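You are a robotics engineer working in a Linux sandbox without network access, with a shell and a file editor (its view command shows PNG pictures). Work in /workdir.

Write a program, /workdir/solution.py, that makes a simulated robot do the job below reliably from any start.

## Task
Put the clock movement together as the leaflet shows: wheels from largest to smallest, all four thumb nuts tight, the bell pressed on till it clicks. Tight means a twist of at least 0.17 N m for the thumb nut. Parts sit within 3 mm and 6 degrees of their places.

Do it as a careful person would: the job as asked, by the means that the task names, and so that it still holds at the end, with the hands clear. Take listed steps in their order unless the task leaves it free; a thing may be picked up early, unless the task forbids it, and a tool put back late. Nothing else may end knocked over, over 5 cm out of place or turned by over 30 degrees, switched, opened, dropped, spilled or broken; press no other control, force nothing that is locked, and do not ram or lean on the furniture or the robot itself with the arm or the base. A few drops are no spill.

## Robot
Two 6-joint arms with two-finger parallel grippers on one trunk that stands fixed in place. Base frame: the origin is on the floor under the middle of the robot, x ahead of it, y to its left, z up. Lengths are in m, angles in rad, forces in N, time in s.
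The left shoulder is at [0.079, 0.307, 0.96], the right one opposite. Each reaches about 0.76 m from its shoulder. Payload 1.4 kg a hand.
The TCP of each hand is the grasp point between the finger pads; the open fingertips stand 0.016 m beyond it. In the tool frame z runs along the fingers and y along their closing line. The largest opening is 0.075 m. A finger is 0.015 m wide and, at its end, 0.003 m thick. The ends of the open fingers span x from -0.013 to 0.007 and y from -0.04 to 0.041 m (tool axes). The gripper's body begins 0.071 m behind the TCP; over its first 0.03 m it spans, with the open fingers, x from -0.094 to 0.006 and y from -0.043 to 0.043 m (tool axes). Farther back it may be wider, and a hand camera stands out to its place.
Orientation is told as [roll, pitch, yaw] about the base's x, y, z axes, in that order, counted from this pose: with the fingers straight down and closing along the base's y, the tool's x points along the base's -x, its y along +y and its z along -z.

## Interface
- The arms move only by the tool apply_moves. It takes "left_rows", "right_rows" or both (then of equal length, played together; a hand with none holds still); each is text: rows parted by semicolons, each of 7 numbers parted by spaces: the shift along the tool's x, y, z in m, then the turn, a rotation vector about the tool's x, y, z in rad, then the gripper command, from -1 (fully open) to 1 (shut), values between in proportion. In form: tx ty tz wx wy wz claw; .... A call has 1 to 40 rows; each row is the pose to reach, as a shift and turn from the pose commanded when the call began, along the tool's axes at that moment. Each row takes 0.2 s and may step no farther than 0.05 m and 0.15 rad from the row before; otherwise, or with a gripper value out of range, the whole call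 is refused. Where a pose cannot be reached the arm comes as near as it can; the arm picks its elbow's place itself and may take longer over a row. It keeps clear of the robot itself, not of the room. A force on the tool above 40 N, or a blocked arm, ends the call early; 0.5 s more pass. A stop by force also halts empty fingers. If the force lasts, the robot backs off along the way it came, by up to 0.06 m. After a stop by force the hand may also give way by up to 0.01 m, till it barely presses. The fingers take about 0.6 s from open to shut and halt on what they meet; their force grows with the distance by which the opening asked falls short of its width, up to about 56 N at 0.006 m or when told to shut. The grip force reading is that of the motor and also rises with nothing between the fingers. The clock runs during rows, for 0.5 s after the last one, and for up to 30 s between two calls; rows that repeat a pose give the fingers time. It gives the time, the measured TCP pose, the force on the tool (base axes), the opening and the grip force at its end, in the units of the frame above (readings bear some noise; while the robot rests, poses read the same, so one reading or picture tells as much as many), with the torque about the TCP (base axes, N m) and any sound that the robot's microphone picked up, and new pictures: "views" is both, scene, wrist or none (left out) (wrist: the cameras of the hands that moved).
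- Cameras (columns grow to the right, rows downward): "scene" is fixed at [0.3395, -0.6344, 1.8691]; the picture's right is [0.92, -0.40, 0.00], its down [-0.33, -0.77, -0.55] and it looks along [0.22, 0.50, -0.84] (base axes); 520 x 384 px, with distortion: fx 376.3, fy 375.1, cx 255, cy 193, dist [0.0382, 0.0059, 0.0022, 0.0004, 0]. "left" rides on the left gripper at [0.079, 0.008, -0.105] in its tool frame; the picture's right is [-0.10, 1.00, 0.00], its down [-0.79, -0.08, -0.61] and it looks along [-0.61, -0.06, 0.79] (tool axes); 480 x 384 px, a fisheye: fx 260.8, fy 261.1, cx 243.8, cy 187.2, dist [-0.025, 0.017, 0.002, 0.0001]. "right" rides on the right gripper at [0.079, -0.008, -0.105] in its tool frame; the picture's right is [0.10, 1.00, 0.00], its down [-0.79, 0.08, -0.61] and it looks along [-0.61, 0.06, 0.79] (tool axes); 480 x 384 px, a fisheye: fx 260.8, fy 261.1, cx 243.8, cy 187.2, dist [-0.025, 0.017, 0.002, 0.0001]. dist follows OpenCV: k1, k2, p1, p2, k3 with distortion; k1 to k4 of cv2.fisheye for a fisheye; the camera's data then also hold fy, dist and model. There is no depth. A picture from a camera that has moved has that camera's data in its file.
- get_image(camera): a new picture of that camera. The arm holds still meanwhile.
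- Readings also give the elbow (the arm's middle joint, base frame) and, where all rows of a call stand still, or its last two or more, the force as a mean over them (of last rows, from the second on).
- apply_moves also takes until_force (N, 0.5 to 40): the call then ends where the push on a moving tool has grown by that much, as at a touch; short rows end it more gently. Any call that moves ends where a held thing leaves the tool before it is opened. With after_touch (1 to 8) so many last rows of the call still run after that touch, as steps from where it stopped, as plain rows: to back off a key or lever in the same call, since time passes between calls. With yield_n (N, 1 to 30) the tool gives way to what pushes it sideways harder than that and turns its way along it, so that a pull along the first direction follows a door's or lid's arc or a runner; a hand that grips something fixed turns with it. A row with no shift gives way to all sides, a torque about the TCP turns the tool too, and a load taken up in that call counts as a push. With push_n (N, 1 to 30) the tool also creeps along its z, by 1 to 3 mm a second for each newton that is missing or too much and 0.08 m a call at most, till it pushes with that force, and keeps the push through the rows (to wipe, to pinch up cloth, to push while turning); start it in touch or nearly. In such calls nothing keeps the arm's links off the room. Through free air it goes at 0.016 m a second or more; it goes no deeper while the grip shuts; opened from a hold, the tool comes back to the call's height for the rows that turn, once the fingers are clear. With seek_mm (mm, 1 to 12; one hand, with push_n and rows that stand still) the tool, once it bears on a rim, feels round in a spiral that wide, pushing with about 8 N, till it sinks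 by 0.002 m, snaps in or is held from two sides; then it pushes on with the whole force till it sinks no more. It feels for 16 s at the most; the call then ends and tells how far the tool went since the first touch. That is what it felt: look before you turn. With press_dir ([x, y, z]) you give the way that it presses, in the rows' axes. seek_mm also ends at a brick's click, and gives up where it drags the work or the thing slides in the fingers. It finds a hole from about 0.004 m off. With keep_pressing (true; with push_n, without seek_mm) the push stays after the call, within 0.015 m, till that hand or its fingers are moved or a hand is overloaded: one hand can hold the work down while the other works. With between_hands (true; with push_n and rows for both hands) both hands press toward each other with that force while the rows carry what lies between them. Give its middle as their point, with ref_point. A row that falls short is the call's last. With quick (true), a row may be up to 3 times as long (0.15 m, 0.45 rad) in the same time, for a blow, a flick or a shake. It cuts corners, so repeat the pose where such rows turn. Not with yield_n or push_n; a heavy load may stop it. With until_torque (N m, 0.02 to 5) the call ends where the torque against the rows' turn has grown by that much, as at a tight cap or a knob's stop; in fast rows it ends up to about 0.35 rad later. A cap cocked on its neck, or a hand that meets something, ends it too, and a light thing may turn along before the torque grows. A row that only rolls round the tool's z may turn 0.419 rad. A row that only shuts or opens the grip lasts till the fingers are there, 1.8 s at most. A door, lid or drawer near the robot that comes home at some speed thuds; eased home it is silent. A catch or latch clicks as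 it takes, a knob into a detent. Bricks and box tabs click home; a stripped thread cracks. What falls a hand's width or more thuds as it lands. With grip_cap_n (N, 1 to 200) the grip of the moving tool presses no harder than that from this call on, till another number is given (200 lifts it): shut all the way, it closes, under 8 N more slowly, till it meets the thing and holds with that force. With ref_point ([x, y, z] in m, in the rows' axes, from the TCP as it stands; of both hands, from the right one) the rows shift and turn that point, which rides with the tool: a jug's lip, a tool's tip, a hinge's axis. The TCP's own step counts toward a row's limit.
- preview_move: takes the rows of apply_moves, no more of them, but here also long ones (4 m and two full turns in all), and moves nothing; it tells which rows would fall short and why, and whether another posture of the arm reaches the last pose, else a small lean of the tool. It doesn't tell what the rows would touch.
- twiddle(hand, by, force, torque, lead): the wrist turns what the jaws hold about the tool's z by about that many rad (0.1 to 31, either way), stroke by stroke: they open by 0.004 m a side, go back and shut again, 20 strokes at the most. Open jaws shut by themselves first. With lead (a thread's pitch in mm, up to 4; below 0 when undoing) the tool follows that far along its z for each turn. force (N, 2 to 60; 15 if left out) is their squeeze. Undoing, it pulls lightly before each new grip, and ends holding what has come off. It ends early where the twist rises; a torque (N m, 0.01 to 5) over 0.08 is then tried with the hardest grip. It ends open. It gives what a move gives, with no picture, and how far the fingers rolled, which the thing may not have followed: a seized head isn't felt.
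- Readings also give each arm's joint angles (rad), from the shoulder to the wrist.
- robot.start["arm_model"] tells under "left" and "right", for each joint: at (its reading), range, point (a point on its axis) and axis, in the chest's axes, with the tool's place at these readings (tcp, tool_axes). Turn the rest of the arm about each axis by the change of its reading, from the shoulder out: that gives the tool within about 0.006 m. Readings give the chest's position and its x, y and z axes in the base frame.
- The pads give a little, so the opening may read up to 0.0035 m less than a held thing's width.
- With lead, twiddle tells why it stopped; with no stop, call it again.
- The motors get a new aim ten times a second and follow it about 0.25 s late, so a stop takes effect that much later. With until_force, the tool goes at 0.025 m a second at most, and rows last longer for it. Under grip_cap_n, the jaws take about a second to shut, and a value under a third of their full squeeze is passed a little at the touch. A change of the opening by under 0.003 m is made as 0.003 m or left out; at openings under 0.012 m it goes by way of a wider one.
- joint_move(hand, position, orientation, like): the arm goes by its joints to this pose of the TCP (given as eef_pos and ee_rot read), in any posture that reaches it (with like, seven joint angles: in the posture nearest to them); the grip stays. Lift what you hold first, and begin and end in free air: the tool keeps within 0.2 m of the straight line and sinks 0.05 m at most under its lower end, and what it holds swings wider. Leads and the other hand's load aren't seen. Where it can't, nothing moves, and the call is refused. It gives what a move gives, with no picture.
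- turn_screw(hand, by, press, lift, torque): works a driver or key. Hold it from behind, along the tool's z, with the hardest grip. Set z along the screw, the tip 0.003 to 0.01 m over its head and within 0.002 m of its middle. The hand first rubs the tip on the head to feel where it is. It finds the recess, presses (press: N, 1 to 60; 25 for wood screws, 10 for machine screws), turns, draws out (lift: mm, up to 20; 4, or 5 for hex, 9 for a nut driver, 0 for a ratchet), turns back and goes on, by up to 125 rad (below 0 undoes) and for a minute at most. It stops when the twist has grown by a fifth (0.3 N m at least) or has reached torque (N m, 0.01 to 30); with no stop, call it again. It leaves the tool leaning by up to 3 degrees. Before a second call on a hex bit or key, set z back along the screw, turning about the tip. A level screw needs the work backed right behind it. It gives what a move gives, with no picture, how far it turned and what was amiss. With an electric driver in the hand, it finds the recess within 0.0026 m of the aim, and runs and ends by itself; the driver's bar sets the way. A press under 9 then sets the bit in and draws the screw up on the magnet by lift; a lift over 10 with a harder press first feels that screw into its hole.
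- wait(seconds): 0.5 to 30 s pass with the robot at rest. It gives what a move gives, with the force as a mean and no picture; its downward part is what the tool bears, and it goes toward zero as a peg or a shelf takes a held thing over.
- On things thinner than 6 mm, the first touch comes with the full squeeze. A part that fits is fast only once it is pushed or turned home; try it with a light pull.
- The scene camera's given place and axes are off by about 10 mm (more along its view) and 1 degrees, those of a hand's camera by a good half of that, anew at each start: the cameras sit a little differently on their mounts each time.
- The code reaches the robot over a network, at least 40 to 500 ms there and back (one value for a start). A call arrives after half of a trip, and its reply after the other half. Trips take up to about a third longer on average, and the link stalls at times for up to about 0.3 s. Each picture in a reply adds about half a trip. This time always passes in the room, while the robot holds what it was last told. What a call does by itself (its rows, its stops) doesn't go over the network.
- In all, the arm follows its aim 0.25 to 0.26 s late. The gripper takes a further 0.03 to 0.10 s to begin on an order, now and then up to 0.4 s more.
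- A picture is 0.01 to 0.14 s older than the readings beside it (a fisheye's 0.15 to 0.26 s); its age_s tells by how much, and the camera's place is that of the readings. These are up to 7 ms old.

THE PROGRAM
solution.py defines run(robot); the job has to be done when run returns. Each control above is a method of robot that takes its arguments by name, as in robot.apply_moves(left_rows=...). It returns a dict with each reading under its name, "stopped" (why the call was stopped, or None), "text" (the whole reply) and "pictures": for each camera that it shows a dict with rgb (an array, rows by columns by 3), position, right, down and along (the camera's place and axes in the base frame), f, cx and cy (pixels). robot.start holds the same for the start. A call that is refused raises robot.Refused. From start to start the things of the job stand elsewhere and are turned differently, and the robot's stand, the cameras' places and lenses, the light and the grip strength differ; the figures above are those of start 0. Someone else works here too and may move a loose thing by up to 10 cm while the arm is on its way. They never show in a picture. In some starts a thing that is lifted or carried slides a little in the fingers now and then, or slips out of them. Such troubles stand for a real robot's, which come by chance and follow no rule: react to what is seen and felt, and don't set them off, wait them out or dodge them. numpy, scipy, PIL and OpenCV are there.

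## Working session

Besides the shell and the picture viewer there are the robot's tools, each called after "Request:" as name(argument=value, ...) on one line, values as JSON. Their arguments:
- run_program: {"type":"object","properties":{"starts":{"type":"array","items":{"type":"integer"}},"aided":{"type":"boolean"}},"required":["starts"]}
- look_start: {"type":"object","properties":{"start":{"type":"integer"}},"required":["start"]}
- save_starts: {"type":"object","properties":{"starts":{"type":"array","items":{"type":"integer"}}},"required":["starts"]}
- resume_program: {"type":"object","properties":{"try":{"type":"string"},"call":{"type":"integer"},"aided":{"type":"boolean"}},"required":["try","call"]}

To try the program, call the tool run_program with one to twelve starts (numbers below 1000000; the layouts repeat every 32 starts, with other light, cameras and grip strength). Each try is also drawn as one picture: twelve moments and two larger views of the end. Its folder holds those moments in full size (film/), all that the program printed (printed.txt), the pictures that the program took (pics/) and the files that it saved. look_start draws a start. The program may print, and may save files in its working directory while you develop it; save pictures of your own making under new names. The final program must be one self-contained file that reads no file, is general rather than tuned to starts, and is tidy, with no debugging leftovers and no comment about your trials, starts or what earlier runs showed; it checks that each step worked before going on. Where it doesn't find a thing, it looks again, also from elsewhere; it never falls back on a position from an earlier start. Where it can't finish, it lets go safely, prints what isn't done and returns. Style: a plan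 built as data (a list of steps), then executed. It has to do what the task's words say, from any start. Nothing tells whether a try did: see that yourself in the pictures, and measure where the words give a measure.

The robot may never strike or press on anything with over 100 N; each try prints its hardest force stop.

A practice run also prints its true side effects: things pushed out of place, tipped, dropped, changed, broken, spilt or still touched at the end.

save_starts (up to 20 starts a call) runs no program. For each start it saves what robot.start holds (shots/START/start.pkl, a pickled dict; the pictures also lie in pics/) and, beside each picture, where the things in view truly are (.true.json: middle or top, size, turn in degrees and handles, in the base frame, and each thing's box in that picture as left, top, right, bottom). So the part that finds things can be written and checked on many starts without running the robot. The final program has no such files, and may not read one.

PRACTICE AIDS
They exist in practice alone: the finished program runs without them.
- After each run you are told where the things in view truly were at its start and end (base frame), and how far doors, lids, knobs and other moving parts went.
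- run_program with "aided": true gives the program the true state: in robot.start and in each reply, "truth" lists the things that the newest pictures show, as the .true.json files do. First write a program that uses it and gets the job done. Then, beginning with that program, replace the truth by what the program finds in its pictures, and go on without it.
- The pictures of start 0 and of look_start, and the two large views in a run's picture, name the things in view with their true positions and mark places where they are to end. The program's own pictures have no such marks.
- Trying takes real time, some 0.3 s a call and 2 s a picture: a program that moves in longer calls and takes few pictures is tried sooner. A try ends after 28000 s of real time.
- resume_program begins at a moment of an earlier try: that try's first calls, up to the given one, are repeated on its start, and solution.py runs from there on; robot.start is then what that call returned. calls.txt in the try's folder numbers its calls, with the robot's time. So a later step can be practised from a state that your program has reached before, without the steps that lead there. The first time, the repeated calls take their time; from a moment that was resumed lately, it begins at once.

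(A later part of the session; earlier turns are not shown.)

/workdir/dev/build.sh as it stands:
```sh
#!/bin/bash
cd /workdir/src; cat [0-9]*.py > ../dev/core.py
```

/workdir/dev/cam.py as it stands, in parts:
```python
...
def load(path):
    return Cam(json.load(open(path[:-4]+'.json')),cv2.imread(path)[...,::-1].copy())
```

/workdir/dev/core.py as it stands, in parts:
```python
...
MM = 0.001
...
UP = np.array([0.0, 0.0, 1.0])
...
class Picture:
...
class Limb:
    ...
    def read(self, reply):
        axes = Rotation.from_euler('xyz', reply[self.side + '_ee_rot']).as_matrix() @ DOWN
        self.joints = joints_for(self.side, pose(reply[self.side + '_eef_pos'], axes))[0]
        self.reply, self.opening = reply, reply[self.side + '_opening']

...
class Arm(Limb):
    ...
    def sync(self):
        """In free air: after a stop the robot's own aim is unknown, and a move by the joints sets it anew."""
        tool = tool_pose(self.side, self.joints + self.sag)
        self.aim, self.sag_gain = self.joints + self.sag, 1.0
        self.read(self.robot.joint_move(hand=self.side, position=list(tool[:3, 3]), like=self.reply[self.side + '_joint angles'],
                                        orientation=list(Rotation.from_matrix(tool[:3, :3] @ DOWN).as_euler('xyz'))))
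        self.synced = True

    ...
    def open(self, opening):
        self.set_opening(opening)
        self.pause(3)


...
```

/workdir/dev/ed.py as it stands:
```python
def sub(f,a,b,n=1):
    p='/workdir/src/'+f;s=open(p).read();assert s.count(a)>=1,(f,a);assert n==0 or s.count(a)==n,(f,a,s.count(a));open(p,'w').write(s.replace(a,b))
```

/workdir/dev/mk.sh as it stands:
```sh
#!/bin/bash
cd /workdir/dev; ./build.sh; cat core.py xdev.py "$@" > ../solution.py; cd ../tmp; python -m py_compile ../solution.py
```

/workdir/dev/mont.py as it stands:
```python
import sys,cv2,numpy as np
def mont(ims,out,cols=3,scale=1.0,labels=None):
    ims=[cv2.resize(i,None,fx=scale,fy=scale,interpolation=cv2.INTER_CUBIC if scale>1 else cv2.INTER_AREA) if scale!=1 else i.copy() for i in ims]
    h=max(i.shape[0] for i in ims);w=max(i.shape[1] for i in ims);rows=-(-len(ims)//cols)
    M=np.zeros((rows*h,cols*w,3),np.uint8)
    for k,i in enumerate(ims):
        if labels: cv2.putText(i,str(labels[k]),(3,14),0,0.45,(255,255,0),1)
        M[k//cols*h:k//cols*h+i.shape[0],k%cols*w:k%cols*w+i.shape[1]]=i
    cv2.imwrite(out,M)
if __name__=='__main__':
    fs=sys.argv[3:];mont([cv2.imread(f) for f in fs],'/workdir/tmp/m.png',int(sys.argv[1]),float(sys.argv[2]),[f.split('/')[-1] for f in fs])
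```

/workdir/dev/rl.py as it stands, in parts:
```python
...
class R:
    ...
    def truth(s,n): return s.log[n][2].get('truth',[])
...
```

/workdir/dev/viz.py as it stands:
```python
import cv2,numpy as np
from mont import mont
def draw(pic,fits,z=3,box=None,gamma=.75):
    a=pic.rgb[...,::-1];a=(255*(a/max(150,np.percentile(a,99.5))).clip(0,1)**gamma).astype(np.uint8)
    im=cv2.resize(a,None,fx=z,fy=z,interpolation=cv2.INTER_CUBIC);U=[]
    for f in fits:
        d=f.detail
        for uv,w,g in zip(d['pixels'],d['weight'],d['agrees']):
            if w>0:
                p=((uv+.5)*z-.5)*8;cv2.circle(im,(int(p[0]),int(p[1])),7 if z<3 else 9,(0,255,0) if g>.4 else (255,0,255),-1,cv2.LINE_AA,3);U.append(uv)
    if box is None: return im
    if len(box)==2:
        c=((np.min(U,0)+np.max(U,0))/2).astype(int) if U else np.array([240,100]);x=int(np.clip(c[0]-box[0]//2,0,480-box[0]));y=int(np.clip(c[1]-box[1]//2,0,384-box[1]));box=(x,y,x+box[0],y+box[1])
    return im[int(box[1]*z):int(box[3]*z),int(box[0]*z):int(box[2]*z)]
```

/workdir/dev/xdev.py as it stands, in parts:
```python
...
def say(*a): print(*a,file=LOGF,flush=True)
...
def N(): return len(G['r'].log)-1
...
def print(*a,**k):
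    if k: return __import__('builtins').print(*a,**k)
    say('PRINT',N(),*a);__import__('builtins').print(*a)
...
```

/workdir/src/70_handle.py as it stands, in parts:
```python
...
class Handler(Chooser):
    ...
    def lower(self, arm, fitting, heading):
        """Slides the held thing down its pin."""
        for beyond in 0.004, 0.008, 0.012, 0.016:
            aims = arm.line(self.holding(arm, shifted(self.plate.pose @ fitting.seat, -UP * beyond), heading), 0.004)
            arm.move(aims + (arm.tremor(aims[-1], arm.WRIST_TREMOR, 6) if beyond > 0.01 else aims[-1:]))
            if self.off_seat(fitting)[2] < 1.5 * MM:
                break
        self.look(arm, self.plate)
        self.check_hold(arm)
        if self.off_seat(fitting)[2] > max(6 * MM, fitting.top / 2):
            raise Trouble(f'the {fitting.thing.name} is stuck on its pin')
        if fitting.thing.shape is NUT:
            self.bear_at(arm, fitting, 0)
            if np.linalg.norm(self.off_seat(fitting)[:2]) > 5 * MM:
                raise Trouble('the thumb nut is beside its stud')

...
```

```bash
cd /workdir; sed -n 178,215p runs/026_start187/log.txt | cut -c1-230; echo ======; sed -n 218,250p runs/026_start173/log.txt | cut -c1-230
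```

```text
  PICK 235 spring barrel left t20 take-24 give-52 c3.6 [487.8 112.  769.1]
    look 237 l bpl:68 fpp:64 bb:86 sww:66 pp:76 pp:83 play [ 0.4 -0.6  2. ] 
    look 238 l bpl:63 bb:87- sww:64 pp:75 play [ 0.1 -0.5  1. ] 
    look 239 l bpl:70 fpp:66 bb:81 mw:81 sww:74 pp:66 sb:84 play [ 0.2 -0.3  1.3] 
    look 240 l bpl:67 bb:87 sb:83 lww:83 mw:75 sww:71 pp:74 pp:83 play [ 1.  -1.1 -0.9] 
    look 241 l bb:88 bpl:70 sb:83 lww:71 mw:74 sww:77 pp:71 pp:68 pp:68 play [ 1.2 -0.5 -1.1] 
    look 242 l bb:89 bpl:62 sb:65 lww:74 mw:69 sww:77 pp:70 pp:66 pp:67 pp:59 play [ 1.   0.4 -0.9] 
    look 243 l bb:92 bpl:57 sb:50 lww:71 mw:70 sww:77 pp:68 pp:69 pp:59 pp:57 play [ 0.5  0.6 -0.9] 
   centre 243 [ 1.2 -0.1  0.2]
    look 244 l bb:91 bpl:59 lww:73 mw:68 sww:75 sb:60 pp:68 pp:66 pp:57 pp:59 play [ 0.5  0.4 -0.7] true [ 34. 248.   8.] tilt 0 yaw -94.0 est [ 34.9 246.9   7.3]
    look 246 l bb:91 bpl:70 lww:74 mw:76 sww:83 sb:63 pp:64 pp:67 pp:78 pp:62 play [-0.9  0.3  0.5] true [ 19. 252.  27.] tilt 4 yaw -94.0 est [ 20.8 251.6  28.6]
  picked 246 open 12.6 pinch [-0.2  0.1 10.8] true [ 19. 252.  27.] tilt 4 yaw -94.0 est [ 20.8 251.6  28.6]
    look 247 l bpl:63 fpp:68 sww:68 sb:59 play [ 0.7 -0.5  2.5] true [-44.   4. 123.] tilt 1 yaw -120.0 est [-43.8   4.6 124.1]
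    look 248 l bpl:66 fpp:67 sww:64 sb:57 play [ 0.2 -0.6  1.8] true [-34.  -2.  77.] tilt 1 yaw -120.0 est [-34.1  -1.6  77.8]
    look 249 l bpl:67 fpp:66 sww:69 sb:57 play [-0.2  0.3  1.5] true [-34.  -2.  72.] tilt 1 yaw -120.0 est [-34.1  -1.9  73.4]
    look 254 l bpl:66 fpp:65 sww:70 sb:55 play [0.  0.1 1.4] true [-34.  -5.  74.] tilt 2 yaw -119.0 est [-33.9  -5.3  76.2]
    look 259 l bpl:66 fpp:67 sww:70 sb:56 play [ 0.2 -0.4  1.1] true [-37.  -4.  71.] tilt 1 yaw -119.0 est [-36.9  -2.8  72.3]
    look 263 l bpl:71 fpp:67 sww:70 sb:60 play [ 0.  -0.   0.9] true [-34.  -3.  73.] tilt 1 yaw -118.0 est [-34.2  -3.2  74.7]
   aim 263 [0.4 0.1 0. ]
   SINK 269 -9.1 F [-0.8 -0.3 -0.6]
    look 270 l bpl:69 fpp:69 sww:68 sb:58 play [-0.4  0.3  0.3] true [-36.  -2.  55.] tilt 0 yaw -118.0 est [-36.2  -1.7  56.5]
  over 270 [-0.3  0.3 25.5] seat [-35.9  -2.   31. ] true [-36.  -2.  55.] tilt 0 yaw -118.0 est [-36.2  -1.7  56.5]
  !! 271 apply_moves stopped in row 6 (left hand): the force on the tool passed its limit at 40 N (the readings are from after the stop); the commanded pose is now the measured one None
PRINT 271 Trouble with "put the spring barrel on its pin": the left arm was stopped (stopped in row 6 (left hand): the force on the tool passed its limit at 40 N (the readings are from after the stop); the commanded pose is now th
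    look 275 l bpl:77- fpp:66 bb:89 sww:72 sb:60 pp:75 pp:86 play [-0.5 -0.4 -0. ] true [-90.  15. 132.] tilt 5 yaw -83.0 est [-90.9  17.2 136.6]
    look 276 l bpl:62 bb:84 sww:65 sb:48 pp:80 play [-0.5 -0.9 -0.8] true [-23.  98. 135.] tilt 4 yaw -151.0 est [-23.2 102.  138.9]
    look 277 l bpl:73 fpp:69 bb:87 mw:79 sww:77 sb:54 pp:61 play [-0.1  0.2  0.3] true [-62.  64. 138.] tilt 7 yaw -117.0 est [-64.1  66.8 142.6]
    look 278 l bpl:59 fpp:59 sb:52 play [ 0.2  1.9 -0.3] true [-45.  11. 126.] tilt 1 yaw -149.0 est [-43.2  12.6 128.7]
    look 279 l bpl:61 fpp:70 sb:48 tnn:74 play [ 0.6  0.3 -0.3] true [-38.  -3.  73.] tilt 2 yaw -149.0 est [-37.8  -1.2  76.5]
    look 280 l bpl:59 fpp:61 sb:46- tnn:66 tnn:55 play [-0.2 -0.7 -0. ] true [-36.  -5.  72.] tilt 2 yaw -150.0 est [-35.1  -4.1  75.1]
    look 282 l bpl:68 fpp:68 sb:45- tnn:67 tnn:73 play [-0.  -0.2  0.1] true [-35.  -4.  68.] tilt 2 yaw -150.0 est [-34.4  -2.7  70.9]
   aim 282 [0.7 0.  0. ]
   SINK 288 -8.6 F [ 0.2 -1.4 -0.4]
    look 289 l bpl:62 fpp:59 sb:45- tnn:45 tnn:48 play [-0.   0.2 -1. ] true [-36.  -2.  54.] tilt 1 yaw -150.0 est [-36.6  -0.7  57.6]
  over 289 [-0.7  1.3 26.6] seat [-35.9  -2.   31. ] true [-36.  -2.  54.] tilt 1 yaw -150.0 est [-36.6  -0.7  57.6]
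    look 294 l bpl:71 fpp:67 sb:50 tnn:64 tnn:70 play [ 0.6  0.2 -1. ] true [-36.  -2.  30.] tilt 1 yaw -150.0 est [-35.7  -1.5  33.2]
  lowered 294 [0.2 0.5 2.2] F [-2.3  3.2  3.4] open 12.6 true [-36.  -2.  30.] tilt 1 yaw -150.0 est [-35.7  -1.5  33.2]
    look 297 l bpl:61 fpp:63 sb:52 tnn:69 play [-0.9  0.8  0.5] 
======
  lowered 297 [0.4 1.5 0.5] F [1.9 0.2 1. ] open 13.9 true [-0.  1. 73.] tilt 0 yaw 86.0 est [ 0.4  1.5 73.5]
    look 300 r fpp:53 bb:85 bpl:52 sww:62 mw:61 sb:49 lww:10- play [ 0.4 -0.2  0.5] 
  MOUNTED 300 [-0.  -0.   0.1] true [-0.  1. 73.] tilt 0 yaw 86.0 est [-0.  -0.  73.1]
STEP 12 300 t667 real1074 screw thumb nut 1 tight
  PICK 300 thumb nut right t29 take-11 give54 c5.9 [ 635.6 -308.3  759.3]
    look 301 r tnn:71 play [-0.2  0.1  0.1] 
    look 302 r tnn:78 tnn:20- play [1.2 0.1 0.4] 
    look 303 r tnn:67 tnn:24- play [ 0.   0.2 -0.3] 
    look 304 r tnn:67 tnn:20- play [-0.5 -0.6 -0.6] 
    look 311 r tnn:67 tnn:24- play [-0.1  0.3 -0.6] 
    look 318 r tnn:69 tnn:25- play [ 0.2  0.1 -0.4] 
   centre 318 [-0.3  0.8 -0.2]
PRINT 319 Trouble with "screw thumb nut 1 tight": the fingers did not close on the thumb nut as they should
  PICK 323 thumb nut right t32 take39 give54 c7.6 [ 631.1 -311.6  759.2]
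    look 324 r bpl:57 play [0.2 0.2 0.3] 
    look 325 r bpl:68 play [ 0.4 -0.  -0.4] 
    look 326 r bpl:61 tnn:70 play [ 0.7  1.9 -0.8] 
    look 327 r tnn:69 tnn:91 play [ 0.4  1.6 -0.2] 
    look 328 r tnn:72 tnn:84 play [ 0.5  1.9 -1.6] 
    look 329 r tnn:68 tnn:79 play [-0.   1.5 -1.9] 
    look 330 r tnn:65 tnn:81 play [-0.1  1.3 -1.9] 
    look 331 r tnn:52 tnn:81 play [ 0.   1.2 -1.3] 
    look 332 r tnn:51 tnn:79 play [ 0.4  1.  -1.2] 
  !! 333 apply_moves stopped in row 10 (right hand): the arm was blocked (hand on something outside); the commanded pose is now the measured one None
PRINT 333 Trouble with "screw thumb nut 1 tight": the right arm was stopped (stopped in row 10 (right hand): the arm was blocked (hand on something outside); the commanded pose is now the measured one)
  PICK 337 thumb nut right t41 take-41 give54 c11.2 [ 644.3 -309.7  759.1]
    look 338 r bpl:55 play [ 0.  -0.   0.4] 
    look 339 r bpl:71 play [-0.4 -0.4 -0. ] 
    look 340 r bpl:62 tnn:66 play [ 0.3  1.3 -0.3] 
    look 341 r  play [0. 0. 0.] 
    look 342 r tnn:67 play [-0.3 -0.3 -0.2] 
    look 343 r tnn:59 tnn:63 play [-0.6 -0.4 -0.4] 
    look 344 r tnn:57 tnn:62 play [-0.3 -0.3 -0.8] 
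```

```bash
cd /workdir/dev; cat > s95.py <<'EOF'
from rl import *
import sys
r=R(sys.argv[1])
for n in range(int(sys.argv[2]),int(sys.argv[3])):
    nm,k,o=r.log[n];side='left' if 'left_rows' in k or k.get('hand')=='left' else 'right'
    rows=k.get(side+'_rows','').split(';')
    print(n,nm,side[0],len(rows),'pos',np.array(o[side+'_eef_pos'])/MM,'F',np.array(o[side+'_contact_force']),'op %.1f'%(o[side+'_opening']/MM),o.get('stopped') and o['stopped'][:50],'| last row',np.array([float(x) for x in rows[-1].split()])*1000 if rows[0] else '')
    if len(sys.argv)>4:
        for t in r.truth(n):
            if sys.argv[4] in t['name'] and 'centre' in t and np.linalg.norm(np.array(t['centre'][:2])-o[side+'_eef_pos'][:2])<.08: print('     ',t['name'],np.array(t['centre'])/MM,t['tilt'],t['yaw'])
EOF
python s95.py 026_start187 268 275 barrel; python s95.py 026_start173 316 335 nut
```

```text
268 apply_moves l 4 pos [ 381.8 -117.1  859.5] F [-0.7 -0.2 -0.8] op 12.6 None | last row [   1.6    0.2    2.7   -0.4    6.    -0.2 1000. ]
      spring barrel [ 384. -128.  838.] 0 -118.0
269 apply_moves l 4 pos [ 381.6 -117.5  857.1] F [-0.8 -0.3 -0.6] op 12.6 None | last row [   1.6    0.2    2.7   -0.4    6.    -0.2 1000. ]
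      spring barrel [ 384. -128.  835.] 0 -118.0
316 apply_moves r 7 pos [ 612.8 -317.9  779. ] F [ 0.1 -0.3 -0.5] op 44.8 None | last row [  -0.2    1.3   -0.3   -7.6    0.1    0.4 -205.3]
      thumb nut [ 558. -270.  767.] 0 0.0
      thumb nut [ 628. -325.  767.] 0 91.0
317 apply_moves r 7 pos [ 613.8 -318.5  779.4] F [-0.5  0.8  0.1] op 44.8 None | last row [  -1.3   -0.4   -0.1    3.1   -5.5    1.5 -205.3]
      thumb nut [ 558. -270.  767.] 0 0.0
      thumb nut [ 628. -325.  767.] 0 91.0
318 apply_moves r 1 pos [ 613.8 -318.5  779.4] F [-0.8  0.1 -0.3] op 44.8 None | last row [   0.     0.     0.     0.     0.     0.  -205.3]
      thumb nut [ 558. -270.  767.] 0 0.0
      thumb nut [ 628. -325.  767.] 0 91.0
319 apply_moves r 5 pos [ 613.7 -318.9  779.4] F [-1.1  0.2 -1.1] op 0.0 None | last row [   0.    0.    0.    0.    0.    0. 1000.]
      thumb nut [ 558. -270.  767.] 0 0.0
      thumb nut [ 637. -326.  767.] 0 82.0
320 apply_moves r 1 pos [ 613.6 -318.8  779.6] F [3. 1. 1.] op 0.0 None | last row [   0.6   -0.1    0.2   -1.4    1.3    0.6 1000. ]
      thumb nut [ 558. -270.  767.] 0 0.0
      thumb nut [ 637. -326.  767.] 0 82.0
321 apply_moves r 3 pos [ 613.5 -318.9  779.4] F [0.3 0.5 0.1] op 19.9 None | last row [  0.    0.    0.    0.    0.    0.  466.7]
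      thumb nut [ 558. -270.  767.] 0 0.0
      thumb nut [ 637. -326.  767.] 0 82.0
322 apply_moves r 16 pos [ 608.8 -318.8  919. ] F [3.1 0.7 0.3] op 19.9 None | last row [ -66.7   -2.8 -135.7    0.    -0.    -0.   466.7]
      thumb nut [ 558. -270.  767.] 0 0.0
      thumb nut [ 637. -326.  767.] 0 82.0
323 joint_move r 1 pos [ 608.7 -319.1  918.5] F [-4.7  0.7 -0.4] op 19.9 None | last row 
      thumb nut [ 558. -270.  767.] 0 0.0
      thumb nut [ 637. -326.  767.] 0 82.0
324 apply_moves r 17 pos [415.6 -78.7 949.3] F [2.9 1.1 0.4] op 74.9 None | last row [  215.6   170.   -151.8  -396.    303.3 -1425.6 -1000. ]
325 apply_moves r 15 pos [377.  -31.  952.5] F [-0.1 -0.1 -1. ] op 74.9 None | last row [  -30.4    50.6     0.8   138.      9.5  1192.9 -1000. ]
326 apply_moves r 9 pos [387.6 -55.7 955.1] F [-0.3  0.2  0.4] op 74.9 None | last row [  -12.6   -26.1     3.    -68.2    18.3  -593.7 -1000. ]
327 apply_moves r 17 pos [ 593.  -327.8  934.5] F [ 1.4 -0.1  0.1] op 44.8 None | last row [ -25.1 -336.4   37.   -92.2 -443.6   18.7 -205.3]
      thumb nut [ 558. -270.  767.] 0 0.0
      thumb nut [ 637. -326.  767.] 0 82.0
328 apply_moves r 15 pos [ 622.8 -329.4  818.6] F [-1.2  0.4 -0.2] op 44.8 None | last row [  30.   -26.6  113.2   18.8  -10.6  -11.1 -205.3]
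      thumb nut [ 637. -326.  767.] 0 82.0
329 apply_moves r 11 pos [ 622.1 -329.5  792.4] F [-5.  -0.4  3. ] op 44.6 None | last row [   9.6   -3.2   25.5   -1.1  -11.8   -4.2 -205.3]
      thumb nut [ 637. -326.  767.] 0 82.0
330 apply_moves r 10 pos [ 624.5 -331.2  782. ] F [-8.6 -0.5  3.3] op 44.5 None | last row [   5.3   -2.    14.5    6.8   -0.5   -0.9 -205.3]
      thumb nut [ 637. -326.  767.] 0 82.0
331 apply_moves r 10 pos [ 624.1 -331.2  782.3] F [-9.1 -1.6  4.7] op 44.5 None | last row [  -0.2   -0.2    3.5    1.9    2.    -0.  -205.3]
      thumb nut [ 637. -326.  767.] 0 82.0
332 apply_moves r 10 pos [ 624.2 -331.2  782.5] F [-12.   -1.4   6.3] op 44.3 None | last row [  -0.4   -0.3    2.8    2.9   -1.9   -1.2 -205.3]
      thumb nut [ 637. -326.  767.] 0 82.0
333 apply_moves r 10 pos [ 619.3 -330.7  783.2] F [-1.2  0.7 -0.1] op 44.8 stopped in row 10 (right hand): the arm was blocke | last row [  -0.6   -0.2    3.2    3.9   -3.2   -0.8 -205.3]
      thumb nut [ 637. -326.  767.] 0 82.0
334 apply_moves r 1 pos [ 620.4 -331.   783.3] F [-0.1 -0.2 -0.3] op 44.8 None | last row [   0.     0.     0.     0.     0.     0.  -205.3]
      thumb nut [ 637. -326.  767.] 0 82.0Traceback (most recent call last):
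  File "/workdir/dev/s95.py", line 7, in <module>
    print(n,nm,side[0],len(rows),'pos',np.array(o[side+'_eef_pos'])/MM,'F',np.array(o[side+'_contact_force']),'op %.1f'%(o[side+'_opening']/MM),o.get('stopped') and o['stopped'][:50],'| last row',np.array([float(x) for x in rows[-1].split()])*1000 if rows[0] else '')
                                                ~^^^^^^^^^^^^^^^^^
KeyError: 'right_eef_pos'
```

```bash
cd /workdir/dev; sed -i "s/    rows=k.get/    if side+'_eef_pos' not in o: continue\n    rows=k.get/" s95.py; python s95.py 026_start187 269 275 barrel 2>&1 | cut -c1-220; grep -n -i "hardest\|force stop" ../runs/026_start187/*.txt | head; ls ../runs/026_start187; python s95.py 026_start174 655 666 nut | cut -c1-200;  sed -n 403,413p ../runs/026_start174/log.txt | cut -c1-200
```

```text
269 apply_moves l 4 pos [ 381.6 -117.5  857.1] F [-0.8 -0.3 -0.6] op 12.6 None | last row [   1.6    0.2    2.7   -0.4    6.    -0.2 1000. ]
      spring barrel [ 384. -128.  835.] 0 -118.0
271 apply_moves l 6 pos [ 381.8 -118.1  832.6] F [-0.5  0.4 -0.4] op 12.6 stopped in row 6 (left hand): the force on the too | last row [   1.8   -0.4   17.8    7.7  -37.7   29.7 1000. ]
      spring barrel [ 385. -128.  811.] 0 -119.0
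272 apply_moves l 1 pos [ 381.9 -118.1  832.7] F [ 0.  -0.2  0.9] op 12.6 None | last row [   0.    0.    0.    0.    0.    0. 1000.]
      spring barrel [ 385. -128.  811.] 0 -119.0
273 apply_moves l 10 pos [ 372.  -103.9  914.5] F [ 0.1  0.2 -2. ] op 12.6 None | last row [ -16.5   -4.6  -97.3   -1.    -2.     0.1 1000. ]
      spring barrel [ 374. -115.  892.] 2 -119.0
274 joint_move l 1 pos [ 372.  -102.9  913.9] F [ 1.2 -1.7 -0.9] op 12.6 None | last row 
      spring barrel [ 374. -114.  892.] 2 -119.0
calls.txt
film
film.png
log.pkl
log.txt
looks.pkl
pics
printed.txt
solution.py
655 apply_moves l 2 pos [481.6  18.  859. ] F [ 3.4 -2.4  1.8] op 22.4 None | last row [   0.1    0.3    0.    14.5    0.6   47.5 1000. ]
      thumb nut [485.  18. 843.] 0 -4.0
656 apply_moves l 2 pos [481.6  17.9 858.6] F [-1.   1.3  0.2] op 22.1 None | last row [   0.1    0.3    0.    14.5    0.6   47.5 1000. ]
      thumb nut [485.  18. 843.] 0 -4.0
657 apply_moves l 2 pos [481.5  18.2 858.8] F [ 1.9 -1.9  1.9] op 22.1 None | last row [   0.1    0.3    0.    14.5    0.6   47.5 1000. ]
      thumb nut [485.  18. 843.] 0 -7.0
658 apply_moves l 2 pos [481.2  18.1 858.7] F [ 0.6 -1.4  0. ] op 22.1 None | last row [   0.1    0.3    0.    14.5    0.6   47.5 1000. ]
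      thumb nut [485.  18. 843.] 0 -9.0
659 apply_moves l 2 pos [481.5  18.7 858.5] F [ 2.8 -2.3 -0.1] op 22.1 None | last row [   0.1    0.3    0.    14.5    0.6   47.5 1000. ]
      thumb nut [485.  18. 843.] 0 -11.0
660 apply_moves l 2 pos [481.2  18.6 858.4] F [ 1.5 -1.6  1.8] op 22.4 None | last row [   0.1    0.3    0.    14.6    0.6   47.5 1000. ]
      thumb nut [485.  18. 843.] 0 -14.0
661 apply_moves l 2 pos [480.3  18.1 858.8] F [ 4.7 -4.1  1.2] op 22.4 None | last row [   0.1    0.3    0.    14.6    0.6   47.6 1000. ]
      thumb nut [485.  18. 843.] 0 -16.0
662 apply_moves l 17 pos [481.   19.1 858.5] F [-0.5  0.2  1.1] op 37.2 None | last row [  -1.4   -1.8    0.  -116.3   -4.7 -380.1    8. ]
      thumb nut [485.  18. 843.] 0 -16.0
663 apply_moves l 1 pos [481.   19.1 858.5] F [-0.2  0.  -0.7] op 37.2 None | last row [0. 0. 0. 0. 0. 0. 8.]
      thumb nut [485.  18. 843.] 0 -16.0
664 apply_moves l 3 pos [481.   19.1 858.5] F [ 0.2 -0.1  0. ] op 37.2 None | last row [0. 0. 0. 0. 0. 0. 8.]
      thumb nut [485.  18. 843.] 0 -16.0
665 apply_moves l 8 pos [471.7  26.3 923.4] F [-0.5  0.7 -1.3] op 37.2 None | last row [-15.9   7.8 -72.5  12.9 -14.6  -4.4   8. ]
      thumb nut [485.  18. 843.] 0 -16.0
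  !! 643 apply_moves stopped in row 3 (left hand): the torque grew by the amount asked; the commanded pose is now the measured one None
   stroke 643 12 twists [3.] open [22.4] true [-60.  40.  76.] tilt 0 yaw 9.0 est [-59.   39.6  75.9]
  ran 646 6.00 turns idle [ 8. 11.  6.  7.  9.  5.  9.  8.  6.  7.  5. 13. 11.  8. 10.  7.  3.  3.] true [-60.  40.  76.] tilt 0 yaw 9.0 est [-59.   39.6  75.9]
    look 647 l bb:93 bpl:49 tnn:57 play [ 0.6 -0.2 -1.3] 
    look 648 l bb:92 bpl:56 tnn:79 play [-0.2  0.8 -0.4] 
    look 649 l bb:94 bpl:57 tnn:83 play [-0.5  1.3  0.1] 
    look 652 l bb:94 bpl:57 tnn:72 play [-0.1  0.4  0.3] 
   centre 652 [-0.3 -0.5 -0.4]
   stroke 661 20 twists [-2.  2. 17. 17. 18. 28. 34. 46.] open [22.4] true [-60.  40.  76.] tilt 0 yaw -4.0 est [-59.3  39.8  75.8]
PRINT 662 Trouble with "screw thumb nut 1 tight": the left arm does not follow its aim
  MOUNTED 666 [ 0.7  0.4 -6.2] true [-60.  41.  76.] tilt 0 yaw -16.0 est [-59.3  39.8  75.8]
```

```bash
cd /workdir; cat runs/026_start187/printed.txt | cut -c1-300; grep -il "hardest" -r runs/026_start187 --include=*.txt; grep -h "40 N" runs/02[0-6]*/log.txt | grep PRINT | cut -c1-140; sed -n 268,276p runs/026_start187/calls.txt | cut -c1-250; python - <<'EOF'
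import pickle
L=pickle.load(open('/workdir/runs/026_start187/log.pkl','rb'))
print({k:v for k,v in L[271][2].items() if k not in('truth','pictures')})
EOF
```

```text
Trouble with "bring the back plate within reach": the right arm was stopped (stopped in row 7 (right hand): the held thing left the tool; the commanded pose is now the measured one)
Trouble with "put the spring barrel on its pin": the left arm was stopped (stopped in row 6 (left hand): the force on the tool passed its limit at 40 N (the readings are from after the stop); the commanded pose is now the measured one)
The clock movement is put together.
PRINT 105 Trouble with "right bell": the right arm was stopped (stopped in row 6 (right hand): the force on the tool passed its limit at 40 
PRINT 271 Trouble with "put the spring barrel on its pin": the left arm was stopped (stopped in row 6 (left hand): the force on the tool pas
268 734.2 s apply_moves
269 735.7 s apply_moves
270 735.9 s get_image
271 738.1 s apply_moves
272 739.0 s apply_moves
273 741.7 s apply_moves
274 742.8 s joint_move
275 745.5 s apply_moves
276 749.5 s apply_moves
{'stopped': 'stopped in row 6 (left hand): the force on the tool passed its limit at 40 N (the readings are from after the stop); the commanded pose is now the measured one', 'time': 738.1, 'left_eef_pos': [0.3818, -0.1181, 0.8326], 'left_ee_rot': [-0.058, -0.321, -0.831], 'left_contact_force': [-0.5, 0.4, -0.4], 'left_ft_torque': [-0.03, -0.01, -0.02], 'left_opening': 0.0126, 'left_grasp_force': 58.1, 'left_joint angles': [0.899, 1.0, 0.0, 0.925, 0.892, 1.534, 0.065], 'left_elbow': [0.2111, 0.1111, 1.1029], 'right_eef_pos': [0.2475, -0.4517, 0.9776], 'right_ee_rot': [-0.024, -0.075, -0.583], 'right_contact_force': [0.8, -0.7, 0.4], 'right_ft_torque': [-0.04, 0.0, -0.01], 'right_opening':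 0.0217, 'right_grasp_force': 0.0, 'right_joint angles': [-0.654, -0.021, 0.0, 1.847, 1.239, 1.59, -0.072], 'right_elbow': [0.0711, -0.3091, 1.224], "left joints allow a turn about the tool's z of": [2.094, -1.92], 'chest position': [0.0001, 0.0, 0.9599], 'chest axes': [[1.0, 0.0, 0.0], [0.0, 1.0, 0.0], [0.0, 0.0, 1.0]], 'stops so far': '1, the hardest at 40 N', 'stopped in row 6 (left hand)': 'the force on the tool passed its limit at 40 N (the readings are from after the stop); the commanded pose is now the measured one'}
```

```bash
cd /workdir/dev; python - <<'EOF'
from ed import *
sub('70_handle.py',"-UP * beyond), heading), 0.004)","-UP * beyond), heading), 0.0025)")
EOF
ls | grep -v "^s[0-9]"; grep -l RESUME *.py *.sh; cat mkres.py 2>/dev/null
```

```text
arm0.py
ba0.py
ba1.py
ba2.py
ba3.py
build.sh
cam.py
core.py
core_old.py
crop.py
data.py
e1.py
e2.py
e3.py
e4.py
e5.py
ed.py
explib.py
f1.py
fit0.py
kin.py
kin0.py
lay.py
mk.sh
mock.py
mock2.py
mock3.py
mock4.py
mock5.py
mont.py
par.sh
plot.py
rl.py
rp.py
t1.py
t2.py
t3.py
t4.py
t5.py
t6.py
t7.py
t8.py
t9.py
u1.py
u2.py
u3.py
u4.py
u5.py
v1.py
viz.py
w1.py
w10.py
w11.py
w12.py
w13.py
w14.py
w2.py
w3.py
w4.py
w5.py
w6.py
w7.py
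w8.py
w9.py
x1.py
x10.py
x2.py
x3.py
x4.py
x5.py
x6.py
x7.py
x8.py
x9.py
xdev.py
xlib.py
xlog.py
xdev.py
```

```bash
cd /workdir/dev; cat > mkres.py <<'EOF'
import pickle,base64,sys
run,step,last,extra=sys.argv[1],int(sys.argv[2]),int(sys.argv[3]),sys.argv[4] if len(sys.argv)>4 else 'pass'
L,S=pickle.load(open('/workdir/runs/%s/looks.pkl'%run,'rb'));st=[s for k,s in S if k==step][0]
open('/workdir/tmp/res.py','w').write('''
import base64
RESUME=(%d,pickle.loads(base64.b64decode(%r)))
SKIP=lambda step:[id(s) for s in G['plan']].index(id(step)) in range(%d+1,17)
_restore=restore
def restore(job,plan,st):
    _restore(job,plan,st)
    for a in job.arms: a.read(G['r'].start);a.aim=a.joints;a.sag=np.zeros(6);a.sync();a.studied=False
    thing=plan[%d].details[0].thing
    %s
'''%(step,base64.b64encode(pickle.dumps(st)),last,step,extra))
EOF
python mkres.py 026_start181 13 13 "thing.put(None,upright(.359,.123,BENCH),np.zeros(6));thing.lose()"
cat >> xdev.py <<'EOF'

_mo=Picture.mottle
def _m(p,pts): v=_mo(p,pts);say('  MOTTLE',N(),'%.2f'%v);return v
Picture.mottle=_m
EOF
./mk.sh ../tmp/res.py; sed -n 698,702p ../runs/026_start181/calls.txt
```

```text
698 1957.7 s apply_moves
699 1961.5 s apply_moves
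700 1962.4 s joint_move
701 1974.8 s apply_moves
702 1978.7 s apply_moves
```

Request:
resume_program(try="026_start181", call=700, aided=true)

```text
start 181: the program ran to its end; ended at 2632 s after 207 calls; force stops 0; side effects: none; picture: runs/027_start181/film.png
truly, at the start (base frame, m): clock back plate middle [0.46, 0.086, 0.803], turned -2.0 degrees; spring barrel middle [0.562, 0.359, 0.788], turned -77.0 degrees; large wheel middle [0.544, 0.434, 0.788], turned -77.0 degrees; middle wheel middle [0.578, 0.288, 0.788], turned -77.0 degrees; small wheel middle [0.593, 0.227, 0.788], turned -77.0 degrees; blued pillar middle [0.483, 0.399, 0.789], turned -77.0 degrees; blued pillar middle [0.495, 0.345, 0.789], turned -77.0 degrees; blued pillar middle [0.508, 0.29, 0.789], turned -77.0 degrees; blued pillar middle [0.521, 0.236, 0.789], turned -77.0 degrees; clock front plate middle [0.566, -0.109, 0.776], turned -103.0 degrees; thumb nut middle [0.564, -0.302, 0.767], turned 103.0 degrees; thumb nut middle [0.385, -0.354, 0.767], turned -134.0 degrees; thumb nut middle [0.45, -0.287, 0.767], turned -131.0 degrees; thumb nut middle [0.455, -0.201, 0.767], turned -94.0 degrees; copper bell middle [0.378, -0.248, 0.774], turned 54.0 degrees; plate rest middle [0.438, -0.105, 0.765], turned -90.0 degrees
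truly, at the end (base frame, m): clock back plate middle [0.417, 0.033, 0.803], turned 12.0 degrees; spring barrel middle [0.383, 0.023, 0.811], turned -124.0 degrees; large wheel middle [0.411, 0.043, 0.811], turned -12.0 degrees; middle wheel middle [0.437, 0.027, 0.811], turned 59.0 degrees; small wheel middle [0.454, 0.048, 0.811], turned -170.0 degrees; blued pillar middle [0.35, 0.06, 0.812], turned -128.0 degrees; blued pillar middle [0.367, -0.019, 0.812], turned -127.0 degrees; blued pillar middle [0.484, 0.006, 0.812], turned -102.0 degrees; clock front plate middle [0.417, 0.032, 0.849], turned -168.0 degrees; thumb nut middle [0.484, 0.007, 0.843], turned 122.0 degrees; thumb nut middle [0.385, -0.354, 0.767], turned -134.0 degrees; thumb nut middle [0.45, -0.287, 0.767], turned -131.0 degrees; thumb nut middle [0.412, 0.25, 0.767], turned -55.0 degrees; copper bell middle [0.378, -0.248, 0.774], turned 54.0 degrees; green baize board middle [0.533, 0.325, 0.772], turned -76.0 degrees; desk fan vanes middle [0.653, -0.6, 1.025], turned to 0.0 degrees (shut 0.0, open 180.0)
truly, parts that move: sewing drawer number ten slides from 0 (shut) to 133 (open) mm: 0 at the start, 0 to 0 on the way, 0 at the end; desk fan speed dial turns from 0 (shut) to 120 (open) degrees: 0 at the start, 0 to 0 on the way, 0 at the end; sewing drawer number seven slides from 0 (shut) to 133 (open) mm: 0 at the start, 0 to 0 on the way, 0 at the end; sewing drawer number five slides from 0 (shut) to 133 (open) mm: 0 at the start, 0 to 0 on the way, 0 at the end; desk fan vanes turns from 0 (shut) to 180 (open) degrees: 0 at the start, 0 to 0 on the way, 0 at the end
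Trouble with "screw thumb nut 2 tight": the thumb nut is not where it was
Trouble with "screw thumb nut 2 tight": the left arm was stopped (stopped in row 7 (left hand): the arm was blocked (hand on something outside); the commanded pose is now the measured one)
Trouble with "screw thumb nut 2 tight": the thumb nut is not where it was
Trouble with "screw thumb nut 2 tight": the thumb nut is not where it was
Trouble with "screw thumb nut 2 tight": the thumb nut is not where it was
Trouble with "screw thumb nut 2 tight": the thumb nut is not where it was
Not done: screw thumb nut 2 tight
```

```bash
cd /workdir; cut -c1-200 runs/027_start181/log.txt | head -150
```

```text
STEP 13 4 t1965 real3 screw thumb nut 2 tight
  LOOKFOR 4 thumb nut
  fallen? 7 3 True est [356.7 124.3 764.3] tilt 180 yaw 0
  FOUND 7 est [356.7 124.3 764.3] tilt 180 yaw 0 
    look 8 l bb:91 bpl:56 tnn:89 play [ 1.2 -0.3 -0.3] 
    look 9 l bb:87 bpl:53 tnn:55 play [-0.2  0.6 -0.6] 
    look 10 l bb:75 bpl:54 tnn:59 play [-0.7  0.9  0.2] 
    look 11 l bb:91 bpl:50- tnn:64 play [ 0.6  0.6 -0.1] 
    look 11 l bb:90 bpl:50 tnn:60 play [ 0.2 -0.   0.8] 
  MOTTLE 11 0.21
  ROLL 12 est [357.8 122.2 764.3] tilt 180 yaw 0 
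  PICK 12 thumb nut left t45 take-31 give-66 c119.0 [357.8 122.2 764.3]
    look 13 l bpl:52 tnn:79 tnn:76 play [2.1 1.5 1.8] 
    look 14 l bpl:48 tnn:75 tnn:61 play [ 0.2 -2.2  1.1] 
    look 15 l bpl:57 bb:70 tnn:70 tnn:73 play [ 1.4 -0.8 -0.6] 
    look 16 l bpl:57 bb:92 tnn:47- play [ 0.2 -1.6 -0.7] 
    look 17 l bb:89 bpl:51- tnn:46 play [-0.4 -0.2 -0. ] 
    look 18 l bb:83 bpl:45 tnn:16- play [-0.5 -0.7 -0.1] 
    look 19 l bb:86 bpl:48 tnn:17- play [-0.5 -0.8 -0.3] 
PRINT 20 Trouble with "screw thumb nut 2 tight": the thumb nut is not where it was
  LOOKFOR 24 thumb nut
  fallen? 27 3 True est [358.3 123.7 763.2] tilt 180 yaw 0
  FOUND 27 est [358.3 123.7 763.2] tilt 180 yaw 0 
    look 29 r bb:90 bpl:67 tnn:75 tnn:85 play [-0.7 -1.2  0.5] 
    look 30 r bb:87 tnn:50 play [ 0.3 -0.6 -0.4] 
    look 31 r bb:88 tnn:49 play [-0.  -1.1 -0.2] 
    look 32 r bb:88 tnn:48 play [-0.5 -0.5 -0.6] 
    look 32 r bb:88 tnn:43 play [-0.4 -0.4 -0.3] 
  MOTTLE 32 0.21
  ROLL 33 est [357.7 122.1 763.2] tilt 180 yaw 0 
  PICK 33 thumb nut left t-40 take34 give-82 c124.8 [357.7 122.1 763.2]
    look 35 l bpl:53 tnn:86 tnn:40- play [1.  0.9 0.5] 
    look 36 l bpl:49 tnn:61 tnn:66 play [-0.1 -0.5  0.3] 
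    look 37 l bpl:55 bb:89 tnn:80 tnn:54 play [ 1.2  0.4 -0.1] 
    look 38 l bpl:57 tnn:80 play [-1.7 -1.1 -0.1] 
    look 39 l bpl:50 tnn:67 play [-0.6  0.2 -1.5] 
    look 40 l bpl:50 tnn:67 play [-0.1  0.3 -1.5] 
    look 41 l bpl:46 tnn:75 play [ 0.1  0.4 -1.5] 
    look 48 l bpl:46 tnn:72 play [ 0.3 -0.2 -1.3] 
    look 55 l bpl:45 tnn:79 play [-0.  -0.3 -1.5] 
  !! 60 apply_moves stopped in row 7 (left hand): the arm was blocked (hand on something outside); the commanded pose is now the measured one None
PRINT 60 Trouble with "screw thumb nut 2 tight": the left arm was stopped (stopped in row 7 (left hand): the arm was blocked (hand on something outside); the commanded pose is now the measured one)
    look 66 r bpl:70 bb:86 tnn:64 tnn:86 play [-0.8 -0.2  0.6] 
    look 67 r bb:84 bpl:63 tnn:47 play [ 0.4 -0.1  1. ] 
    look 68 r bb:87 tnn:51 play [-1.   0.4 -0.3] 
    look 69 r bb:87 tnn:47 play [ 0.9 -0.3  0.1] 
    look 69 r bb:87 tnn:47 play [ 0.7 -0.2  0. ] 
  MOTTLE 69 0.22
  ROLL 70 est [357.1 121.8 759.7] tilt 180 yaw 0 
  PICK 70 thumb nut left t45 take-96 give-73 c142.6 [357.1 121.8 759.7]
    look 72 l bpl:52 tnn:79 tnn:35- play [0.  0.1 0.1] 
    look 73 l bpl:50 tnn:75 tnn:74 play [0.2 0.1 0.4] 
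    look 74 l bpl:55 bb:88 tnn:72 tnn:51 play [ 0.2 -0.1 -0.3] 
    look 75 l bpl:51 tnn:74 play [-0.9 -0.2 -0.3] 
    look 76 l bpl:37- tnn:24- play [0. 0. 0.] 
    look 77 l bpl:41- tnn:28- play [0. 0. 0.] 
PRINT 78 Trouble with "screw thumb nut 2 tight": the thumb nut is not where it was
  LOOKFOR 82 thumb nut
  fallen? 85 3 True est [356.6 121.4 762.8] tilt 180 yaw 0
  FOUND 85 est [356.6 121.4 762.8] tilt 180 yaw 0 
    look 87 r bpl:71 bb:86 tnn:68 tnn:89 play [-0.9 -0.4  0.4] 
    look 88 r bb:84 bpl:60 tnn:54 play [-0.1  0.2  0.4] 
    look 89 r bb:87 tnn:52 play [-0.9  0.2 -0.4] 
    look 90 r bb:86 tnn:55 play [ 0.6  0.2 -0.2] 
    look 90 r bb:86 tnn:55 play [ 0.5  0.2 -0.2] 
  MOTTLE 90 0.18
  ROLL 91 est [357.6 120.6 762.8] tilt 180 yaw 0 
  PICK 91 thumb nut right t45 take-10 give-96 c131.7 [357.6 120.6 762.8]
    look 92 r bpl:60 tnn:77 play [-2.1  1.4  0.1] 
    look 93 r bpl:59 bb:81 tnn:83 tnn:82 play [0.1 0.6 0.7] 
    look 94 r bpl:62 tnn:79 tnn:79 play [-0.3  1.6  0.5] 
    look 95 r bb:90 bpl:57 tnn:56 play [ 0.7 -0.8  0.7] 
    look 96 r bb:89 bpl:39- tnn:57 play [-0.5 -2.3  0.2] 
    look 97 r bb:88 bpl:45 tnn:14- play [-1.2 -0.9 -0.6] 
    look 98 r bb:90 bpl:44 tnn:19- play [-1.  -1.  -0.3] 
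PRINT 99 Trouble with "screw thumb nut 2 tight": the thumb nut is not where it was
  LOOKFOR 103 thumb nut
  fallen? 107 3 True est [355.9 122.9 764.2] tilt 180 yaw 0
  FOUND 107 est [355.9 122.9 764.2] tilt 180 yaw 0 
    look 109 r bpl:70- tnn:79 tnn:90 play [-0.   0.  -0.1] 
    look 110 r bb:85 bpl:60 tnn:49 play [0.4 0.  0.3] 
    look 111 r bb:87 tnn:39- play [-0.1  0.2 -0.2] 
    look 112 r bb:87 tnn:42- play [-0.1  0.2 -0.2] 
    look 114 r bb:82 tnn:48 play [ 0.8  0.6 -0.1] 
    look 114 r bb:83 tnn:50 play [ 0.5  0.3 -0.1] 
  MOTTLE 114 0.25
  ROLL 115 est [357.7 119.3 764.2] tilt 180 yaw 0 
  PICK 115 thumb nut left t-40 take59 give-82 c135.1 [357.7 119.3 764.2]
    look 117 l bpl:51 tnn:81 tnn:37- play [1.  0.4 0.4] 
    look 118 l bpl:49 tnn:70 tnn:72 play [-0.3 -0.5  0.5] 
    look 119 l bpl:56 bb:89 tnn:67 tnn:51 play [ 0.8 -0.3 -0.1] 
    look 120 l bpl:49 tnn:73 tnn:66 play [-0.7 -0.3  0.9] 
    look 121 l bpl:49 tnn:62 play [ 0.  -0.3 -1.2] 
    look 122 l bpl:57 tnn:63 play [-0.3  0.6  0.4] 
    look 123 l bpl:55 tnn:70 play [-0.3  0.2 -0.1] 
    look 126 l bpl:57 tnn:66 play [-0.2  0.1 -0. ] 
   centre 126 [ 0.1 -0.4  0.3]
    look 127 l bpl:54 tnn:80 play [-0.2 -0.   0.2] true [-51. 101.   0.] tilt 180 yaw -53.0 est [-50.   98.2   0.8]
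    look 129 l bpl:52 tnn:67 play [-0.   1.1  0.9] true [-56. 102.  35.] tilt 179 yaw -53.0 est [-55.5 101.7  35.2]
  picked 129 open 22.0 pinch [-1.9  0.5 12.5] true [-56. 102.  35.] tilt 179 yaw -53.0 est [-55.5 101.7  35.2]
  SETDOWN 129 [430.8 188.9 760. ]
    look 131 l bb:60 tnn:19- play [ 0.3 -1.5  0.8] true [ 38. 147.  22.] tilt 95 yaw -175.0 est [ 42.2 148.   22.7]
    look 132 l bb:64 tnn:30- play [ 0.1 -0.3  0.2] true [ 39. 148.  10.] tilt 95 yaw -175.0 est [ 42.6 149.3  10.3]
   SINK 139 -4.3 F [-1.7  0.5  4.2]
    look 142 l bb:67 tnn:35- play [-0.8 -1.1  0.3] 
  rolled 142 est [429.  188.9 760. ] tilt 95 yaw -82 true [417. 188. 772.] tilt 90
  LOOKFOR 142 thumb nut
  fallen? 145 3 True est [424.6 187.8 760.9] tilt 90 yaw 95
  FOUND 145 est [424.6 187.8 760.9] tilt 90 yaw 95 true [417. 188. 772.] tilt 90
  ROLL 145 est [424.6 187.8 760.9] tilt 90 yaw 95 true [417. 188. 772.] tilt 90
  PICK 145 thumb nut left t45 take-85 give57 c26.3 [424.6 187.8 760.9]
    look 146 l bpl:50 tnn:45 play [-1.7 -1.  -0.5] 
    look 147 l tnn:56 play [-1.  -0.2 -0.3] 
    look 148 l tnn:34- play [0. 0. 0.] 
    look 149 l tnn:37- play [0. 0. 0.] 
    look 151 l tnn:36- play [0. 0. 0.] 
    look 152 l tnn:34- play [0. 0. 0.] 
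   centre 153 [1.  0.2 1. ]
    look 154 l tnn:37- play [0. 0. 0.] true [ 32. 152.  -5.] tilt 90 yaw -173.0 est [ 34.2 151.7  -3.1]
    look 156 l tnn:17- play [0. 0. 0.] true [ 26. 153.  31.] tilt 90 yaw -174.0 est [ 28.3 153.5  32.7]
  picked 156 open 22.0 pinch [-0.6  0.1 12.1] true [ 26. 153.  31.] tilt 90 yaw -174.0 est [ 28.3 153.5  32.7]
  SETDOWN 156 [415.8 248.9 760. ]
    look 158 l bb:83 tnn:58 play [ 0.1 -0.9 -0.3] true [ 48. 213.  22.] tilt 171 yaw -55.0 est [ 49.1 210.2  22.4]
    look 159 l bb:87 tnn:64 play [ 0.2 -0.7 -0. ] true [ 41. 213.  10.] tilt 173 yaw -56.0 est [ 41.6 210.1  10. ]
   SINK 161 7.5 F [-1.6  0.5  4.6]
    look 164 l bb:80 bpl:54 tnn:74 tnn:79 play [ 0.6 -0.8  0.3] 
  rolled 164 est [421.2 250.8 760. ] tilt 0 yaw -122 true [412. 250. 767.] tilt 180
  LOOKFOR 164 thumb nut
  fallen? 167 3 True est [419.3 252.1 764.4] tilt 180 yaw -0
  FOUND 167 est [419.3 252.1 764.4] tilt 180 yaw -0 true [412. 250. 767.] tilt 180
    look 168 l bb:92 bpl:55 tnn:82 tnn:74 play [ 0.5 -1.6 -1.1] 
    look 169 l bb:92 bpl:55 tnn:61 tnn:47 play [-0.3  0.  -1. ] 
    look 170 l bb:81 bpl:55 tnn:45 play [-0.2  0.4 -0.8] 
    look 171 l bb:77 bpl:49 tnn:56 play [-0.3  0.2 -1.2] 
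    look 171 l bb:77 bpl:49 tnn:60 play [-0.2  0.1 -1.1] 
  MOTTLE 171 0.27
  ROLL 172 est [419.3 251.1 764.4] tilt 180 yaw 0 true [412. 250. 767.] tilt 180
  PICK 172 thumb nut left t45 take-8 give-73 c118.3 [419.3 251.1 764.4]
    look 173 l bb:94 bpl:61 tnn:48 play [-0.3 -0.6 -0.4] 
    look 174 l bb:89 bpl:39- tnn:54 tnn:6- play [-0.1 -0.5 -1.5] 
    look 175 l bb:81 bpl:40- tnn:54 play [-0.1  0.1 -1.4] 
    look 176 l bb:81 bpl:39- tnn:25- play [ 0.3  0.9 -1.1] 
    look 177 l bb:82 bpl:40- tnn:22- play [ 0.2  0.7 -1. ] 
PRINT 178 Trouble with "screw thumb nut 2 tight": the thumb nut is not where it was
  LOOKFOR 182 thumb nut
  fallen? 185 3 True est [418.6 252.3 764.7] tilt 180 yaw -0
  FOUND 185 est [418.6 252.3 764.7] tilt 180 yaw -0 true [412. 250. 767.] tilt 180
    look 186 l bb:92 bpl:45 tnn:75 tnn:50 play [-1.2 -0.2  0.4] 
    look 187 l bb:85 tnn:54 play [-0.6  0.  -0. ] 
    look 188 l bb:87 tnn:50 play [ 0.4 -0.  -0.5] 
```

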